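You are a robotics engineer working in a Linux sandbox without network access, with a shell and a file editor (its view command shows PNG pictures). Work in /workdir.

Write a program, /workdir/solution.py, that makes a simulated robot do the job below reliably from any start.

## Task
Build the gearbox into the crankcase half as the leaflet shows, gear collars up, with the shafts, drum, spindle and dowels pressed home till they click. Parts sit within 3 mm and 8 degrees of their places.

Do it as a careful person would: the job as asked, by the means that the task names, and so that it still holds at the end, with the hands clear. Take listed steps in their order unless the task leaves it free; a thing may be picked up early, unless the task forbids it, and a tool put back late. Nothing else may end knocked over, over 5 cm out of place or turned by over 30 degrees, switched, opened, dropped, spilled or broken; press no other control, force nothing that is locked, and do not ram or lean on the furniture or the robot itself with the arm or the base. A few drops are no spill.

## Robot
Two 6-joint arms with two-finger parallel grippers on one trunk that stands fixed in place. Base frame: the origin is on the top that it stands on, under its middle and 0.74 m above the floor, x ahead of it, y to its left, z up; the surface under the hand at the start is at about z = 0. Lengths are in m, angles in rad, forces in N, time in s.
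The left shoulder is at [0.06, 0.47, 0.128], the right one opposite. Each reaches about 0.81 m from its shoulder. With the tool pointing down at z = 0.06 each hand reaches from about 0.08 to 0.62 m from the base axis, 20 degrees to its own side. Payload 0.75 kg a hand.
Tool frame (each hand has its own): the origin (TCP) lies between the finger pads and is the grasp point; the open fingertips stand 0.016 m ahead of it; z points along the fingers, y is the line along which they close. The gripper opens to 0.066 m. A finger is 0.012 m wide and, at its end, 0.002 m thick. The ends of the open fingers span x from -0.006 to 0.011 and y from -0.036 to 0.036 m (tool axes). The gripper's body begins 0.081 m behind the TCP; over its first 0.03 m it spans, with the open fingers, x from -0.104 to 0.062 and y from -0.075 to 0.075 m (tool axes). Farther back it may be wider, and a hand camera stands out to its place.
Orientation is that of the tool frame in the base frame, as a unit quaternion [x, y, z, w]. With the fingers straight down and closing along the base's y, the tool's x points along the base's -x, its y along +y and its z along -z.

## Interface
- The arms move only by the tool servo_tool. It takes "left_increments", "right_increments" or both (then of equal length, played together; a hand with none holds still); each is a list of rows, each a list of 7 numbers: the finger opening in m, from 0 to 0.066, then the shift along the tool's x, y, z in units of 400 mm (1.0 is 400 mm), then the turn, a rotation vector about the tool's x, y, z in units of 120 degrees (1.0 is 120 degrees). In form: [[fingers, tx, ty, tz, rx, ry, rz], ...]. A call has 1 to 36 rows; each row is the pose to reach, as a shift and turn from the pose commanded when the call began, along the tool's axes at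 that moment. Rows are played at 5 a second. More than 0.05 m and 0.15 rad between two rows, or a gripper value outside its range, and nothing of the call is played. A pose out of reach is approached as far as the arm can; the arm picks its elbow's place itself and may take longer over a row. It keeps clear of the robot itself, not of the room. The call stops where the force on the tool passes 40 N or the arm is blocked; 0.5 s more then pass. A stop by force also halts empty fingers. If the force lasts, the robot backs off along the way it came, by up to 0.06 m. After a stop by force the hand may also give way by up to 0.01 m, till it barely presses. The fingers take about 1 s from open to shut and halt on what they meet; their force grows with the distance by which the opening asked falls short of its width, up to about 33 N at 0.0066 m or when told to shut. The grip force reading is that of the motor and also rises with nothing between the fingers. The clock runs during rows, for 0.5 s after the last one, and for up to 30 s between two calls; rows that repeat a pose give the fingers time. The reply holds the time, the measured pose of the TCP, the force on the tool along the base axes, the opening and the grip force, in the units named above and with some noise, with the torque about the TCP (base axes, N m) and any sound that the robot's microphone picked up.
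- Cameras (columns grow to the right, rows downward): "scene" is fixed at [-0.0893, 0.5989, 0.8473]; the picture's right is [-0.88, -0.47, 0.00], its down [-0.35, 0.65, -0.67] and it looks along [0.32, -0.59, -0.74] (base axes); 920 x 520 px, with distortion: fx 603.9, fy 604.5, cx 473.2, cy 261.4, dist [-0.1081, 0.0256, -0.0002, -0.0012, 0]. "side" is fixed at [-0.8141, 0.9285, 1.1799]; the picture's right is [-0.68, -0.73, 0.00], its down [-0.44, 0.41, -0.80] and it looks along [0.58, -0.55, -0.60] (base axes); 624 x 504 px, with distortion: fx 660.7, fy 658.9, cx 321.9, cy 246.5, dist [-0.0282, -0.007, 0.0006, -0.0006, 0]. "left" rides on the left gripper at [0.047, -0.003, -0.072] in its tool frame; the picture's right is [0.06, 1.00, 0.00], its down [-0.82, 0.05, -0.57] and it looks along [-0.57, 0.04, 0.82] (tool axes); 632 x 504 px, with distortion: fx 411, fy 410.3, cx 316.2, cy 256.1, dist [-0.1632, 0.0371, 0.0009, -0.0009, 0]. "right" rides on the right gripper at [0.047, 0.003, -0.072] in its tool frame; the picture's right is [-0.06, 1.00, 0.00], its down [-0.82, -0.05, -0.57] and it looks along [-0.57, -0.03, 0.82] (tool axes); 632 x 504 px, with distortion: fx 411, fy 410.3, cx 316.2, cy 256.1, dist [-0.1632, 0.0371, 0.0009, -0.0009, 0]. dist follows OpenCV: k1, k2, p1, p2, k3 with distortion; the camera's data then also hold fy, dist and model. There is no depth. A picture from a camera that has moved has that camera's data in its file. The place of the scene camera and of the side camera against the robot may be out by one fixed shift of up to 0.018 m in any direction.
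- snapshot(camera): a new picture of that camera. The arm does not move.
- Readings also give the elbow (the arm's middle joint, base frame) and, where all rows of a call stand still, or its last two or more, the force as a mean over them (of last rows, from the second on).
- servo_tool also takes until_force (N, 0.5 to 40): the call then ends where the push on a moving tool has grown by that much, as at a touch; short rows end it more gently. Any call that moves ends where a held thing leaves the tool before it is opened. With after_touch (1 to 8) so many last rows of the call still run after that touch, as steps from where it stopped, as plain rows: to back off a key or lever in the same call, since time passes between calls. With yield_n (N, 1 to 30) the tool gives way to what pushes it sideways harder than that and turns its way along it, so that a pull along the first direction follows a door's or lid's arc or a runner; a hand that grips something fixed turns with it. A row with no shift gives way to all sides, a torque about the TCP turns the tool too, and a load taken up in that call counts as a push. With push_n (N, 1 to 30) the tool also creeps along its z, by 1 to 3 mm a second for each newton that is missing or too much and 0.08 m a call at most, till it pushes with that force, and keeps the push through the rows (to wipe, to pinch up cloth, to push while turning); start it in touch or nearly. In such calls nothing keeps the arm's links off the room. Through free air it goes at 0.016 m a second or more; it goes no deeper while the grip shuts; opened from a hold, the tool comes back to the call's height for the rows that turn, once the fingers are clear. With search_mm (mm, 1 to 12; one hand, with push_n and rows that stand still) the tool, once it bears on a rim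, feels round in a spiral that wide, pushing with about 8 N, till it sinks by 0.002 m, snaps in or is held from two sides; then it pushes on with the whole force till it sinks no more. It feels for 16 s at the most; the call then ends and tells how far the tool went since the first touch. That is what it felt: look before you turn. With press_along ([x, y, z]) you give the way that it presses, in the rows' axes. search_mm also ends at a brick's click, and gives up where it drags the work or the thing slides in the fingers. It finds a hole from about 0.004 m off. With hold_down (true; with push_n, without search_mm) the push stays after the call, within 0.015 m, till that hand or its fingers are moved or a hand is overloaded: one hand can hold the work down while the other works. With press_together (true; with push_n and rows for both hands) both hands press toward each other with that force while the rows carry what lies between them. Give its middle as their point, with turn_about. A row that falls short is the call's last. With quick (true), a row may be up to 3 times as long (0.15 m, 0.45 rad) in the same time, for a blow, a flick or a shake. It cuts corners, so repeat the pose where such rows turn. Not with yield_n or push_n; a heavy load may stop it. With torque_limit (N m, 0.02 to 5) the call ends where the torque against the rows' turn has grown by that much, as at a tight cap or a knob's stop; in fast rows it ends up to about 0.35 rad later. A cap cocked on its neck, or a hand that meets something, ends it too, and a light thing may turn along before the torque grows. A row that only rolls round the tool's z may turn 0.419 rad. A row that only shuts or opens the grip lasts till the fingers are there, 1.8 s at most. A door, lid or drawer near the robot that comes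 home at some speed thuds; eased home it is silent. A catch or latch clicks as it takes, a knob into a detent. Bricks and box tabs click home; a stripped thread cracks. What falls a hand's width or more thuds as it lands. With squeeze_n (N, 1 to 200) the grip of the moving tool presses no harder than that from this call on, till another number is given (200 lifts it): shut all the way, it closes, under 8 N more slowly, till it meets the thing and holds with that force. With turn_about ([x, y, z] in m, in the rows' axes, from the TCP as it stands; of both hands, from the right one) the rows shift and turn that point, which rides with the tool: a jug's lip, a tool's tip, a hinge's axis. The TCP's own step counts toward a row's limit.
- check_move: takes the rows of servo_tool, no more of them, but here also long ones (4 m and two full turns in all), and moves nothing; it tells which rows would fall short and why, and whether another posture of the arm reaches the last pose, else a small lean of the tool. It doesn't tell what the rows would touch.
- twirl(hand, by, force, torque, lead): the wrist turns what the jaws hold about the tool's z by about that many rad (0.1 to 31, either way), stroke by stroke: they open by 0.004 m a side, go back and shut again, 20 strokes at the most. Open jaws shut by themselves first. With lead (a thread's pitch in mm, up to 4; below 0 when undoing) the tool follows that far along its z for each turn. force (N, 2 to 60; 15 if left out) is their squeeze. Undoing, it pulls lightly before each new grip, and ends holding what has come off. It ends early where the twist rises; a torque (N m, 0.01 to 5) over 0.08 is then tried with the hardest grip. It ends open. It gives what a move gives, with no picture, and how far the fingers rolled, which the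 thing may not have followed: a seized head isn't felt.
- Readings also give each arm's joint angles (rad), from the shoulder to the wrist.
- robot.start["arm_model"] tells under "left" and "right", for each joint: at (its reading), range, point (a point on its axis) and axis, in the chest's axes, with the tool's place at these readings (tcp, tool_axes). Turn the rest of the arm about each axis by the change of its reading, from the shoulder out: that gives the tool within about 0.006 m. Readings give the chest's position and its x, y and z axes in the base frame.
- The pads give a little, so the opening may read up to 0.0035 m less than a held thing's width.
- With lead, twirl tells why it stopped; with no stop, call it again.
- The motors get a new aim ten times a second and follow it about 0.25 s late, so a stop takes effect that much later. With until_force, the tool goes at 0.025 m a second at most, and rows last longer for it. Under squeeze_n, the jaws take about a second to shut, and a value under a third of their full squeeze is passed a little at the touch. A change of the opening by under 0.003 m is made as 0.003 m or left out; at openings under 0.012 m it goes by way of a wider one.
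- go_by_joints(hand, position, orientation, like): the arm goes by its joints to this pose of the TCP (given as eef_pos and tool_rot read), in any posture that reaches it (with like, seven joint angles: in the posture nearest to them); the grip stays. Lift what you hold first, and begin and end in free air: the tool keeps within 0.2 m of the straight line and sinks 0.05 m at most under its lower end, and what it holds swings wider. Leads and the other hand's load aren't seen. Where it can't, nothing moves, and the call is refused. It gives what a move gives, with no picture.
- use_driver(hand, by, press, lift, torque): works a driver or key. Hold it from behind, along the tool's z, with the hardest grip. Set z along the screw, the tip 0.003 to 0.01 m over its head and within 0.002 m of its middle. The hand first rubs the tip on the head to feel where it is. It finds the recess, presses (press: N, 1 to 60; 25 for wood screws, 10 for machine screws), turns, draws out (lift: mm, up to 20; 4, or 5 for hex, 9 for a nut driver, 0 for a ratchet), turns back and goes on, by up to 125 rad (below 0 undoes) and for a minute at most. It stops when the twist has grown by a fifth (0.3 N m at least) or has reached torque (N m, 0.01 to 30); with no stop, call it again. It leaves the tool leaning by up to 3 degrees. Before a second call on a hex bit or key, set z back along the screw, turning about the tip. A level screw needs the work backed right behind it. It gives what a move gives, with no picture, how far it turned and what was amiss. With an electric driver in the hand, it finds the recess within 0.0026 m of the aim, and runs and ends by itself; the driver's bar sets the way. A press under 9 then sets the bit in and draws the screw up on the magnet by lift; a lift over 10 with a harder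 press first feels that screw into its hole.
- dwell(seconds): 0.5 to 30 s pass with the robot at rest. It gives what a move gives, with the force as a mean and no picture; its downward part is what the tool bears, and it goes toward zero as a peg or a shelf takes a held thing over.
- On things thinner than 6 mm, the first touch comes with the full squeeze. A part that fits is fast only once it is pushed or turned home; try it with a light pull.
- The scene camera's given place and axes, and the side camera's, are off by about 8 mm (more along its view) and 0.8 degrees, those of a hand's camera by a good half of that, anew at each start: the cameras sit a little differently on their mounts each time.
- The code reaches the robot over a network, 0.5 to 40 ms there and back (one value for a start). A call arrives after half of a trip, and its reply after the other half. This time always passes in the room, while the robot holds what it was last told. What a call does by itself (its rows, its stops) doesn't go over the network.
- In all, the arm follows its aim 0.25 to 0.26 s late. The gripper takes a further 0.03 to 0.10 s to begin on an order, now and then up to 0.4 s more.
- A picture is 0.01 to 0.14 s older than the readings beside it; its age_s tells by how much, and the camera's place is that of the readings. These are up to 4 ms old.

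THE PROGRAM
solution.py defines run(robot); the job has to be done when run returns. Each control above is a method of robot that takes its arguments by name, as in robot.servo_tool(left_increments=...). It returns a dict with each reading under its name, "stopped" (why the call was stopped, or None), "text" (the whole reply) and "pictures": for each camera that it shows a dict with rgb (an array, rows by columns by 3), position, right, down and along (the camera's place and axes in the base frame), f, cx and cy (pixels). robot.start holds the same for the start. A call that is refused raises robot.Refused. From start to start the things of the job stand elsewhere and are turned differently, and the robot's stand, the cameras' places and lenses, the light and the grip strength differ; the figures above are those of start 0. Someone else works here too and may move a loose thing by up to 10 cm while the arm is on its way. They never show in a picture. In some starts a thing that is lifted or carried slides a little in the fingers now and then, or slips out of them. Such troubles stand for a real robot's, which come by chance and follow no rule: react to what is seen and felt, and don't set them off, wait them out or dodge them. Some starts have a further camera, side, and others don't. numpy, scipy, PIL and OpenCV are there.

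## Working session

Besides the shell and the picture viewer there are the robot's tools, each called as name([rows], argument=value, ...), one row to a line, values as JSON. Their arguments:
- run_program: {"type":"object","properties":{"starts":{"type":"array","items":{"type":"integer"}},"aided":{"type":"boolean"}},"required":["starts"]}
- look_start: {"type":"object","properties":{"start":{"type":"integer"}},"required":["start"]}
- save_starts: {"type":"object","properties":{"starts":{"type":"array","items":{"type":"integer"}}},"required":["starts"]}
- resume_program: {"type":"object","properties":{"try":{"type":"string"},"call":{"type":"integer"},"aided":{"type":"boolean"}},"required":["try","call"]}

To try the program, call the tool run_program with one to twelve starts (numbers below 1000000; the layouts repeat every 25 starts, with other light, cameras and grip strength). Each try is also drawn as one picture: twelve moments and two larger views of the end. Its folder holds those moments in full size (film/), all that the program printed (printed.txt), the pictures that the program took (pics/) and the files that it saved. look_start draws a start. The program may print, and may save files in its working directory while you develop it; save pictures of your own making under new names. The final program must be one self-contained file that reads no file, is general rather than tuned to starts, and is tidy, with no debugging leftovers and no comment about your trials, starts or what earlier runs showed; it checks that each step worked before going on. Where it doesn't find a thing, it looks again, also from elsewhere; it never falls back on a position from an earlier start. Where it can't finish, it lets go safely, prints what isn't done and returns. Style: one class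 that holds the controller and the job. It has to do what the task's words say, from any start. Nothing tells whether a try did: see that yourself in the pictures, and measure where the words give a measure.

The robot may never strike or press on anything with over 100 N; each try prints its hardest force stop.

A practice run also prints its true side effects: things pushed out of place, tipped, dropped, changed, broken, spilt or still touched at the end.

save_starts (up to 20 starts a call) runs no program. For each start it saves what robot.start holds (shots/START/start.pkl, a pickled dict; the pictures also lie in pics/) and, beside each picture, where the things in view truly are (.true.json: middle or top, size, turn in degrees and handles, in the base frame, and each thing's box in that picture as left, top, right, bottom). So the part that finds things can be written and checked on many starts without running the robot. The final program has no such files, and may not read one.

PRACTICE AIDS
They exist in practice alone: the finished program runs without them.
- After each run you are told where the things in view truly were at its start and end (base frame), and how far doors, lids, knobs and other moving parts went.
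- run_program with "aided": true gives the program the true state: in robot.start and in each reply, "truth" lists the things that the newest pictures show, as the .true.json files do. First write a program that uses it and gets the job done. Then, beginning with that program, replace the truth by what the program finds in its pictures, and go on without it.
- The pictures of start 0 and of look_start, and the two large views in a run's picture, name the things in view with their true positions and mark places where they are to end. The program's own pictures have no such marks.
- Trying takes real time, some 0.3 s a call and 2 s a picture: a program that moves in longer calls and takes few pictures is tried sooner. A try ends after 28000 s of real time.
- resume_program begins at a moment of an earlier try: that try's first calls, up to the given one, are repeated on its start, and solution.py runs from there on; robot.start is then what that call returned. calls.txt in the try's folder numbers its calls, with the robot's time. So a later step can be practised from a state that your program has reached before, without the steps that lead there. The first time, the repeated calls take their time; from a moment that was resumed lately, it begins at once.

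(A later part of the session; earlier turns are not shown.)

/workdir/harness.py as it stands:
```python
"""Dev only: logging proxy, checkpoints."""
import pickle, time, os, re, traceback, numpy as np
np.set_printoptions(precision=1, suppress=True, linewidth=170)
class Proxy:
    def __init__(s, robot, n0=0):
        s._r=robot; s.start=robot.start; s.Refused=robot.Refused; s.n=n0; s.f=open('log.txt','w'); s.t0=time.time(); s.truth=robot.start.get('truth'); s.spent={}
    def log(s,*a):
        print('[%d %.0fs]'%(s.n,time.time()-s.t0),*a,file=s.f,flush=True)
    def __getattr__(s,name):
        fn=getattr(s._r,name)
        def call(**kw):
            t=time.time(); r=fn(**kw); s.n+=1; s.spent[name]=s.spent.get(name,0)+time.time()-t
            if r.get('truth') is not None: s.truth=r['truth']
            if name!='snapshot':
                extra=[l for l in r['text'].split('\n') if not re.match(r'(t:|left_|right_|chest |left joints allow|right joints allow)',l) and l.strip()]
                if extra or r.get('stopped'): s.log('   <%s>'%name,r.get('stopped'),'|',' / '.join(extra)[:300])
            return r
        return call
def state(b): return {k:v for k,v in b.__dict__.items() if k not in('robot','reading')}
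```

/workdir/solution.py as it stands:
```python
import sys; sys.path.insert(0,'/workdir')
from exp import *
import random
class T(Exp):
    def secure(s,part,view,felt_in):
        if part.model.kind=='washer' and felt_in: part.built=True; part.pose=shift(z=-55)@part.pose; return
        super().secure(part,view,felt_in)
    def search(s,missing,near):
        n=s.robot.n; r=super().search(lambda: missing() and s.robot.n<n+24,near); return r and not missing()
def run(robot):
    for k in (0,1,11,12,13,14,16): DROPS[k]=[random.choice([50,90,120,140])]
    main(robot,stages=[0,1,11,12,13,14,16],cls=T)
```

```bash
cd /workdir && wc -l gearbox.py exp.py solution.py && sed -n 1,420p gearbox.py
```

```text
  1745 gearbox.py
    89 exp.py
    12 solution.py
  1846 total
"""Builds the gearbox into the crankcase half, in the leaflet's order.

Lengths are in millimetres, angles in radians, and poses are 4 x 4 matrices in the base frame.
"""
from itertools import product
from types import SimpleNamespace as Record

import cv2
import numpy as np
from scipy.ndimage import map_coordinates
from scipy.optimize import least_squares, linear_sum_assignment

DEG = np.pi / 180
X, Y, Z = np.eye(3)


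# ---------------------------------------------------------------- poses

def shift(x=0.0, y=0.0, z=0.0):
    pose = np.eye(4)
    pose[:3, 3] = x, y, z
    return pose


def turn(rotation_vector):
    pose = np.eye(4)
    pose[:3, :3] = cv2.Rodrigues(np.asarray(rotation_vector, float))[0]
    return pose


def motion(twist):
    """The pose for a shift and a rotation vector."""
    pose = turn(twist[3:])
    pose[:3, 3] = twist[:3]
    return pose


def twist_of(pose):
    rotation = pose[:3, :3]
    axis = np.array([rotation[2, 1] - rotation[1, 2], rotation[0, 2] - rotation[2, 0],
                     rotation[1, 0] - rotation[0, 1]]) / 2
    sine, cosine = np.linalg.norm(axis), (np.trace(rotation) - 1) / 2
    if cosine < -0.99:
        return np.r_[pose[:3, 3], cv2.Rodrigues(rotation)[0].ravel()]
    return np.r_[pose[:3, 3], axis * (np.arctan2(sine, cosine) / max(sine, 1e-12))]


def inverse(pose):
    result = np.eye(4)
    result[:3, :3] = pose[:3, :3].T
    result[:3, 3] = -pose[:3, 3] @ pose[:3, :3]
    return result


def carry(pose, points):
    return np.asarray(points, float) @ pose[:3, :3].T + pose[:3, 3]


def unit(vectors):
    return vectors / np.maximum(np.linalg.norm(vectors, axis=-1, keepdims=True), 1e-12)


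def pointing_down(heading=0.0, lean=0.0):
    """The tool's attitude; with a lean above zero the fingertips lead along the heading."""
    return turn(Z * heading) @ turn(Y * (np.pi - lean))


# ---------------------------------------------------------------- the arms

SIDE = {"left": -1, "right": 1}
OTHER = {"left": "right", "right": "left"}
SHOULDER = {"left": np.array([60.0, 470.0, 127.9]), "right": np.array([60.0, -470.0, 127.9])}
UPPER_ARM, FOREARM, WRIST_TO_TCP = np.array([59.5, 0.0, 300.0]), 300.0, 199.7
JOINT_RANGE = np.array([[-3.05, -1.81, 0.30, -3.05, 0.20, -3.05], [1.34, 1.22, 3.10, 3.05, 2.19, 3.05]])
JOINT_PLAY = np.array([4.5, 2.0, 3.0, 2.0, 1.5, 3.0]) * 1e-3
JOINT_PLAY_BY_LOAD = np.array([0.0, 1.05, 0.0, 0.0, 0.0, 0.0]) * 1e-3
JOINT_SAG = np.array([0.0, 2.4, 2.6, 6.0, 2.0, 0.0]) * 1e-3
JOINT_STIFFNESS = np.array([70.0, 200.0, 220.0, 45.0, 75.0, 24.0])
CAMERA_MOUNT = {"left": motion(np.r_[47.0, -3.4, -71.3, np.array([-28.04, -26.46, 83.54]) * DEG]),
                "right": motion(np.r_[46.9, 2.5, -71.7, np.array([-26.82, -28.52, 90.14]) * DEG])}


def arm_chain(hand, joints):
    """The tool's pose, and a point on each joint's axis with that axis."""
    axes = np.array([Z * SIDE[hand], Y, Y, Z * SIDE[hand], Y, Z * SIDE[hand]])
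    links = (SHOULDER[hand], np.zeros(3), UPPER_ARM, Z * FOREARM, np.zeros(3), np.zeros(3))
    pose, points, directions = np.eye(4), [], []
    for link, axis, angle in zip(links, axes, joints):
        pose = pose @ motion(np.r_[link, axis * angle])
        points.append(pose[:3, 3])
        directions.append(pose[:3, :3] @ axis)
    return pose @ shift(z=WRIST_TO_TCP), np.array(points), np.array(directions)


def arm_joints(hand, pose):
    """The elbow-up joint angles for a tool pose; a pose out of reach gives a stretched elbow."""
    wrist = pose[:3, 3] - WRIST_TO_TCP * pose[:3, 2] - SHOULDER[hand]
    upper, crook = np.linalg.norm(UPPER_ARM), np.arctan2(UPPER_ARM[0], UPPER_ARM[2])
    bearing = np.arctan2(wrist[1], wrist[0])
    bend = np.arccos(np.clip((wrist @ wrist - upper ** 2 - FOREARM ** 2) / (2 * upper * FOREARM), -1, 1))
    pitch = (np.arctan2(np.hypot(wrist[0], wrist[1]), wrist[2])
             - np.arctan2(FOREARM * np.sin(bend), upper + FOREARM * np.cos(bend)))
    rest = (turn(Z * bearing) @ turn(Y * (pitch + bend))).T @ pose
    side = SIDE[hand]
    return np.array([bearing * side, pitch - crook, bend + crook, np.arctan2(rest[1, 2], rest[0, 2]) * side,
                     np.arccos(np.clip(rest[2, 2], -1, 1)), np.arctan2(rest[2, 1], -rest[2, 0]) * side])


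def within_reach(hand, pose):
    """The pose, drawn toward the shoulder at its own height if it lies too far out."""
    wrist = pose[:3, 3] - WRIST_TO_TCP * pose[:3, 2] - SHOULDER[hand]
    spread = np.hypot(wrist[0], wrist[1])
    excess = max(0.0, 1 - np.sqrt(max(598 ** 2 - wrist[2] ** 2, 1.0)) / spread)
    return shift(*(-excess * wrist[:2])) @ pose


def joint_margin(joints):
    """How far the joints are from their limits, and the upper arm from leaning out over the stand's side."""
    return min((joints - JOINT_RANGE[0]).min(), (JOINT_RANGE[1] - joints).min(),
               0.19 + np.sin(joints[1]) * np.sin(joints[0]))


def sag_and_play(hand, joints):
    """How far the arm's weight turns each joint, and how far a motor must lead its joint to overcome friction."""
    tool, points, axes = arm_chain(hand, joints)
    torque = np.zeros(6)
    for mass, centre, carried_by in ((0.8, 0.3 * points[1] + 0.7 * points[2], 2),
                                     (0.9, 0.5 * (points[2] + points[3]), 3),
                                     (0.9, carry(tool, [-10, 0, -125]), 6)):
        lever = centre - points[:carried_by]
        torque[:carried_by] += 9.81e-3 * mass * (lever[:, 0] * axes[:carried_by, 1] - lever[:, 1] * axes[:carried_by, 0])
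    return JOINT_SAG * torque, JOINT_PLAY + JOINT_PLAY_BY_LOAD * abs(torque)


# ---------------------------------------------------------------- shapes

def disc(radius, bottom, top, x=0.0, y=0.0):
    """A solid is an upright prism: centre, yaw, half length, half width, corner radius, bottom, top."""
    return x, y, 0.0, 0.0, 0.0, radius, bottom, top


def block(start, end, width, bottom, top):
    (x, y), (dx, dy) = np.add(start, end) / 2, np.subtract(end, start)
    return x, y, np.arctan2(dy, dx), np.hypot(dx, dy) / 2, width / 2, 0.0, bottom, top


def wall(corners, width, bottom, top):
    return [block(start, end, width, bottom, top) for start, end in zip(corners, corners[1:])]


def distances(solids, points):
    """The signed distance from each point to the nearest of the solids."""
    x, y, yaw, length, width, radius, bottom, top = np.asarray(solids, np.float32).T
    points = np.asarray(points, np.float32)
    dx, dy = points[..., :1] - x, points[..., 1:2] - y
    along = abs(dx * np.cos(yaw) + dy * np.sin(yaw)) - length
    across = abs(dy * np.cos(yaw) - dx * np.sin(yaw)) - width
    flat = np.hypot(np.maximum(along, 0), np.maximum(across, 0)) + np.minimum(np.maximum(along, across), 0) - radius
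    tall = np.maximum(points[..., 2:] - top, bottom - points[..., 2:])
    return (np.hypot(np.maximum(flat, 0), np.maximum(tall, 0)) + np.minimum(np.maximum(flat, tall), 0)).min(-1)


def outline(solid, spacing):
    """Points round a solid's footprint, and their outward normals."""
    x, y, yaw, length, width, radius = solid[:6]
    if radius:
        angles = np.linspace(0, 2 * np.pi, int(2 * np.pi * radius / spacing) + 4, endpoint=False)
        normals = np.c_[np.cos(angles), np.sin(angles), 0 * angles]
        return [x, y, 0] + radius * normals, normals
    corners = np.array([[1, 1, 0], [-1, 1, 0], [-1, -1, 0], [1, -1, 0]]) * [length, width, 0]
    sides = [np.linspace(a, b, int(np.linalg.norm(b - a) / spacing) + 1, endpoint=False)
             for a, b in zip(corners, np.roll(corners, -1, 0))]
    normals = np.concatenate([np.tile(normal, (len(side), 1)) for side, normal in zip(sides, (Y, -X, -Y, X))])
    return carry(shift(x, y) @ turn(Z * yaw), np.concatenate(sides)), carry(turn(Z * yaw), normals)


def skin(solids, spacing):
    """Points on the sides of the solids."""
    return np.concatenate([outline(solid, spacing)[0] + Z * height for solid in solids
                           for height in np.linspace(solid[6], solid[7], int((solid[7] - solid[6]) / spacing) + 2)])


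def finger_slice(z):
    """The finger's extent along the tool's x and, from its pad outward, along y."""
    sections = np.array([[-72, -30, 24, 8, 30], [-50, -33, 29, 7, 27], [-20, -20, 18, 3.5, 18],
                         [0, -11, 13, 1, 10], [16, -4.5, 9.5, 0, 2.5]])
    return [np.interp(z, sections[:, 0], column) for column in sections[:, 1:].T]


def finger_skin():
    slices = []
    for z in (16, 13, 10, 6, 2, -2, -7, -12, -18, -25, -32, -40, -48, -56, -64, -72):
        back, front, inner, outer = finger_slice(z)
        middle = (inner + outer) / 2
        slices.append(outline(block((back, middle), (front, middle), outer - inner, z, z), 4.5 - z / 16)[0] + Z * z)
    return np.concatenate(slices)


FINGER = finger_skin()
FINGER_FACE = np.array([[x, 0, z] for z in np.arange(-24, 16.1, 1.0) for x in np.linspace(*finger_slice(z)[:2], 12)])
HAND_BODY = np.concatenate([
    skin([block((-38, 0), (30, 0), 158, -108, -71), block((20, 0), (64, 0), 26, -125, -68),
          block((-122, 0), (-45, 0), 58, -150, -87), block((-18, 0), (10, 0), 130, -72, -71),
          block((-100, 0), (-65, 0), 20, -88, -87)], 13),
    skin([block((-52, 0), (32, 0), 76, -235, -110)], 24)])


def hand_skin(*openings):
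    finger = np.concatenate([FINGER + Y * opening / 2 for opening in openings])
    return np.concatenate([finger, finger * [1, -1, 1], HAND_BODY])


def pinch_pose(x, y, low, high, attitude):
    """The tool pose whose pads reach down to `low` and, up to `high`, are centred on the place."""
    face = carry(attitude, FINGER_FACE)
    lowest = face[:, 2].min()
    centre = face[face[:, 2] <= lowest + high - low].mean(0)
    return shift(x - centre[0], y - centre[1], low - lowest) @ attitude


# ---------------------------------------------------------------- the parts

UNSEEN, BENCH, RED, STEEL, BROWN, YELLOW = range(6)


def model(kind, colour, solids, profiles=(), body=None):
    """A part as it stands when built in, with its origin on its axis at its foot.

    `solids` are what it bumps with. In a picture it shows its `profiles` and the upright edges of its `body`.
    """
    points = skin(solids, 6)
    corners = [np.concatenate([outline(solid, 3)[0] + Z * height for height in solid[6:]]) for solid in solids]
    return Record(kind=kind, colour=colour, solids=np.array(solids), skin=points, corners=corners,
                  body=np.array(body or solids), profiles=profiles, middle=((points.min(0) + points.max(0)) / 2).round(),
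                  height=max(solid[7] for solid in solids), radius=max(solid[5] for solid in solids))


def rings(*circles, centre=(0, 0)):
    """Profiles for radii and heights. A profile is a closed line of corners, anticlockwise, with its bottom and top."""
    angles = np.linspace(0, 2 * np.pi, 41)
    return [(centre + radius * np.c_[np.cos(angles), np.sin(angles)], height, height) for radius, height in circles]


def rectangle(length, width, bottom, top):
    return np.array([(1, 1), (-1, 1), (-1, -1), (1, -1), (1, 1)]) * [length / 2, width / 2], bottom, top


def gear(diameter, height):
    radius, collar = diameter / 2, disc(12, 10, height)
    grooves = [(radius - inset, 10) for inset in (3.0, 4.2) if radius > 17]
    return model("gear", STEEL, [disc(radius, 0, 10), collar],
                 rings((7.6, height), (12, height), (12, 10), (radius + 1.8, 10), *grooves), [collar])


def shaft(colour, solids, circles):
    return model("shaft", colour, [disc(6, 0, 11.5), *solids], rings((5.9, 0), *circles))


PRONG = [(47, 14.7), (39, 14.7), (30.5, 11), (25.5, 3)]
FORK_SIDE = np.array([(28.7, 3), (31.5, 9), (38, 12.7), (47.8, 12.8), (47.8, 16.8), (40.5, 17.2), (36, 16.3),
                      (29, 12.2), (24.5, 6), (6, 6)])
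FORK_PROFILE = np.r_[FORK_SIDE[::-1] * [1, -1], FORK_SIDE], 0, 4
PINION_TEETH = [(radius, (18 * tooth + flank) * DEG) for tooth in range(21)
                for radius, flank in ((13.3, -5.8), (16.4, -2.5), (16.4, 2.5), (13.3, 5.8))][:81]
PINION_PROFILE = np.array([(radius * np.cos(angle), radius * np.sin(angle)) for radius, angle in PINION_TEETH]), 10, 10
SHAFT_TIP = [disc(6.7, 78, 85), disc(5.6, 86.5, 89)]
MODELS = {
    "mainshaft": shaft(STEEL, [disc(10.1, 11.5, 27.5), disc(7.3, 27.5, 78), *SHAFT_TIP],
                       [(10.1, 21.5), (10.1, 27.5), (6.7, 78), (5, 89)]),
    "countershaft": shaft(STEEL, [disc(7.3, 11.5, 78), *SHAFT_TIP], [(7.2, 11.5), (6.7, 78), (5, 89)]),
    "kick spindle": shaft(BROWN, [disc(12.2, 11.5, 15), disc(7.5, 15, 102.5), disc(5.5, 102.5, 104.5)],
                          [(12.2, 11.5), (12, 15), (7.5, 15), (7.5, 102.5), (5.5, 104.5)]),
    "largest countershaft gear": gear(58, 16),
    "large countershaft gear": gear(52, 16),
    "small countershaft gear": gear(46, 16),
    "smallest countershaft gear": gear(37, 13),
    "small mainshaft gear": gear(26, 16),
    "medium mainshaft gear": gear(32, 16),
    "large mainshaft gear": gear(42, 13),
    "kick pinion": model("gear", BROWN, [disc(14.5, 0, 10)], [*rings((7.6, 10)), PINION_PROFILE], [disc(12.6, 0, 10)]),
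    "shift fork": model("fork", YELLOW, [disc(8, 0, 16), block((5, 0), (27, 0), 11.5, 0, 4), *wall(PRONG, 4.3, 0, 4),
                                           *wall(np.multiply(PRONG, [1, -1]), 4.3, 0, 4)],
                        [*rings((5.3, 16), (8, 16), (8, 0)), FORK_PROFILE], [disc(8, 0, 16)]),
    "thrust washer": model("washer", STEEL, [disc(13, 0, 2)], rings((7.7, 2), (13, 2), (13, 0))),
    "shift drum": model("drum", STEEL, [disc(6, 0, 12), disc(15, 12, 68), disc(6, 68, 80)],
                        rings((5.7, 0), (6, 12), (15, 12), (15, 68), (6, 68), (5.7, 80))),
    "oil strainer": model("strainer", STEEL, [block((-18, 0), (18, 0), 5, 0, 34)], [rectangle(36, 5, 0, 34)]),
    "case dowel": model("dowel", STEEL, [disc(5, 0, 24)], rings((3.4, 0), (4, 0), (5, 1), (5, 23), (4, 24), (3.4, 24)),
                        [disc(5, 1, 23)])}

MAIN, COUNTER, RAIL, SPINDLE, DRUM = (0, 0), (0, -40), (35.7, -20), (-23.7, -77.8), (63, -20)
DOWELS = (-50, 72), (52, -94)


def stage(name, place, seat, entry, drops=(0,), yaw=0.0):
    """A part's place in the case, the heights of its foot when seated and when entering, and where it may be let go."""
    return Record(name=name, seat=shift(*place, seat) @ turn(Z * yaw * DEG), entry=entry, drops=drops)


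STAGES = (
    stage("countershaft", COUNTER, 28.5, 40, (0, 3)), stage("mainshaft", MAIN, 28.5, 40, (0, 3)),
    stage("largest countershaft gear", COUNTER, 40, 117.5, (0, 8, 16)),
    stage("small mainshaft gear", MAIN, 56, 117.5, (0, 8)), stage("large countershaft gear", COUNTER, 56, 117.5, (0, 8)),
    stage("shift fork", RAIL, 66, 106.5, yaw=-150.7),
    stage("medium mainshaft gear", MAIN, 72, 117.5, (0, 8)), stage("small countershaft gear", COUNTER, 72, 117.5, (0, 8)),
    stage("shift fork", RAIL, 82, 106.5, yaw=150.7),
    stage("large mainshaft gear", MAIN, 88, 117.5, (0, 6)), stage("smallest countershaft gear", COUNTER, 88, 117.5, (0, 6)),
    stage("thrust washer", MAIN, 101, 117.5, (1, 4)), stage("thrust washer", COUNTER, 101, 117.5, (1, 4)),
    stage("kick spindle", SPINDLE, 28.5, 40, (0, 3)), stage("shift drum", DRUM, 28.5, 40, (0, 3)),
    stage("kick pinion", SPINDLE, 45, 133, (0, 8, 16, 26)), stage("oil strainer", (-43, 22), 27, 44, (0, 5), 90),
    stage("case dowel", DOWELS[0], 45, 55, (0, 2, 4)), stage("case dowel", DOWELS[1], 45, 55, (0, 2, 4)))
PRESSED = ("shaft", "drum", "dowel")
# For each kind of part: the depth at which it is surely in, and the forces that feel it in.
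ENTRY = {"shaft": (5, (4, 7, 10)), "drum": (5, (4, 7, 10)), "dowel": (4, (4, 6, 8)), "fork": (7, (4, 7, 9)),
         "strainer": (5, (3, 5, 7)), "gear": (8, (2, 4, 5)), "washer": (7, (1, 2, 3))}

RIM = [(-59, -75), (-60, 0), (-56, 50), (-47, 85), (-30, 106), (0, 114), (30, 108), (48, 90), (55, 60), (63, 30),
       (82, 5), (87, -20), (81, -55), (62, -86), (35, -100), (-10, -111), (-40, -104), (-54, -92), (-59, -75)]
CASE = [block((-80, -2.5), (110, -2.5), 265, 0, 8), block((-55, -5), (50, -5), 190, 0, 22), *wall(RIM, 9, 0, 54),
        disc(19.5, 0, 40, *MAIN), disc(19.5, 0, 40, *COUNTER), disc(33.5, 0, 39, 6, 72), disc(12, 0, 40, *SPINDLE),
        disc(12, 0, 40, *DRUM), *(disc(10, 0, 55, *place) for place in DOWELS), disc(7, 0, 66, *RAIL), disc(5, 0, 106.5, *RAIL),
        block((-43.2, 0), (-43.2, 8), 13, 0, 44), block((-43.2, 36), (-43.2, 44), 13, 0, 44),
        *(disc(7, 0, 54, *lug) for lug in ((-62, 33), (-62, -77), (-12, -113), (75, -58), (87, 2), (55, 72), (42, 101), (-14, 114))),
        *(disc(8, 0, 15, x, y) for x in (-68, 98) for y in (-123, 118))]
ROBOT = [disc(54, 0, 65), disc(42, 0, 130), disc(28, 0, 260, -20),
         *(disc(radius, 0, top, *SHOULDER[hand][:2]) for hand in SIDE for radius, top in ((108, 16), (72, 90), (64, 200)))]
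RACKS = (
    Record(length=213, width=46, ribs=[],
           slots=(("mainshaft", shift(-80.5, 0, 6)), ("countershaft", shift(-30.5, 0, 6)), ("kick spindle", shift(79.5, 0, 6)))),
    Record(length=136, width=90, ribs=[block((-29, 11), (-29, 43), 7, 0, 24), block((27, 11), (27, 43), 7, 0, 24),
                                       block((14, -21), (60, -21), 18, 0, 24)],
           slots=(("thrust washer", shift(-29, 27, 24)), ("thrust washer", shift(27, 27, 24)), ("oil strainer", shift(37, -21, 16)))))
RACK_TOP = 16.0


# ---------------------------------------------------------------- pictures

def project(view, points):
    local = carry(inverse(view.camera), points)
    depth = np.maximum(local[..., 2], 1.0)
    x, y = np.clip(local[..., 0] / depth, -1.4, 1.4), np.clip(local[..., 1] / depth, -1.4, 1.4)
    k1, k2, p1, p2 = view.distortion[:4]
    r2 = x * x + y * y
    gain = 1 + k1 * r2 + k2 * r2 * r2
    bent = np.stack([x * gain + 2 * p1 * x * y + p2 * (r2 + 2 * x * x),
                     y * gain + p1 * (r2 + 2 * y * y) + 2 * p2 * x * y], -1)
    return bent * view.focal + view.centre


def sight_lines(view, pixels):
    matrix = np.array([[view.focal[0], 0, view.centre[0]], [0, view.focal[1], view.centre[1]], [0, 0, 1]])
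    flat = cv2.undistortPointsIter(np.asarray(pixels, float).reshape(-1, 1, 2), matrix, view.distortion,
                                   None, None, (cv2.TERM_CRITERIA_COUNT, 12, 0)).reshape(-1, 2)
    return np.c_[flat, np.ones(len(flat))] @ view.camera[:3, :3].T


def onto_level(view, pixels, height):
    lines, eye = sight_lines(view, pixels), view.camera[:3, 3]
    return eye + lines * ((height - eye[2]) / np.minimum(lines[:, 2], -1e-3))[:, None]


def sample(image, pixels):
    return map_coordinates(image, [pixels[..., 1], pixels[..., 0]], order=1, mode="nearest")


def colour_channels(rgb):
    red, green, blue = cv2.split(cv2.GaussianBlur(rgb.astype(np.float32), (0, 0), 0.7))
    return {"light": np.log((red + green + blue) / 3 + 8), "red": 2 * (red - green) / (red + green + 16),
            "blue": 2 * (blue - red) / (blue + red + 16)}


def finger_mask(view):
    mask = np.zeros(view.rgb.shape[:2], np.uint8)
    camera = Record(**{**vars(view), "camera": inverse(view.tool) @ view.camera})
    for side in (1, -1):
        finger = (FINGER[FINGER[:, 2] > -58] + Y * (view.width / 2 - 0.3)) * [1, side, 1]
        cv2.fillConvexPoly(mask, cv2.convexHull(project(camera, finger).astype(np.int32)), 1)
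    return cv2.dilate(mask, np.ones((5, 5), np.uint8)) > 0


def edge_field(view):
    """Edge strength and direction at each pixel, as a complex number of twice the normal's angle."""
    if not hasattr(view, "edges"):
        field = 0
        for name, gain in (("light", 1.0), ("red", 1.3), ("blue", 1.6)):
            smooth = cv2.GaussianBlur(view.channels[name], (0, 0), 0.5 if name == "light" else 0.9)
            field = field + (gain / 8 * (cv2.Sobel(smooth, -1, 1, 0) + 1j * cv2.Sobel(smooth, -1, 0, 1))) ** 2
        view.hidden = finger_mask(view)
        view.edges = np.where(view.hidden, 0, field).astype(np.complex64)
    return view.edges


def visible_edges(view, shape, pose, spacing):
    """Points on the part's edges that the camera can see, in the part's frame, with their picture normals."""
    eye, points, tangents = carry(inverse(pose), view.camera[:3, 3]), [], []
    for solid in shape.body:
        x, y, _, _, _, radius, bottom, top = solid
        if radius:
            tangent = np.arccos(min(1.0, radius / np.hypot(eye[0] - x, eye[1] - y)))
            angles = np.arctan2(eye[1] - y, eye[0] - x) + np.array([-tangent, tangent])
            posts = np.c_[x + radius * np.cos(angles), y + radius * np.sin(angles), [0, 0]]
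        else:
            posts = outline(solid, np.inf)[0]
        heights = np.arange(bottom + spacing, top - spacing / 2, spacing)[:, None] if top - bottom > 2.5 else np.zeros((0, 1))
        points += [post + heights * Z for post in posts]
        tangents += [np.tile(Z, (len(posts) * len(heights), 1))]
    for corners, bottom, top in shape.profiles:
        lengths = np.r_[0, np.cumsum(np.linalg.norm(np.diff(corners, axis=0), axis=1))]
        marks = np.linspace(0.2, lengths[-1] - 0.2, int(lengths[-1] / spacing) + 8)
        rim, before, after = (np.c_[np.interp(at, lengths, corners[:, 0]), np.interp(at, lengths, corners[:, 1]), 0 * at]
                              for at in (marks, marks - 0.2, marks + 0.2))
        directions = unit(after - before)
        facing = (((eye - rim) * np.cross(directions, Z)).sum(1) > 0) & (bottom < top)
        points += [rim + Z * top, rim[facing] + Z * bottom]
        tangents += [directions, directions[facing]]
    points, tangents = np.concatenate(points), np.concatenate(tangents)
    rays = points[:, None] + unit(eye - points)[:, None] * np.geomspace(1.2, 90, 16)[:, None]
    clear = (distances(shape.body, rays) > -0.12).all(1)
    points, tangents = points[clear], tangents[clear]
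    pixels = project(view, carry(pose, points))
```

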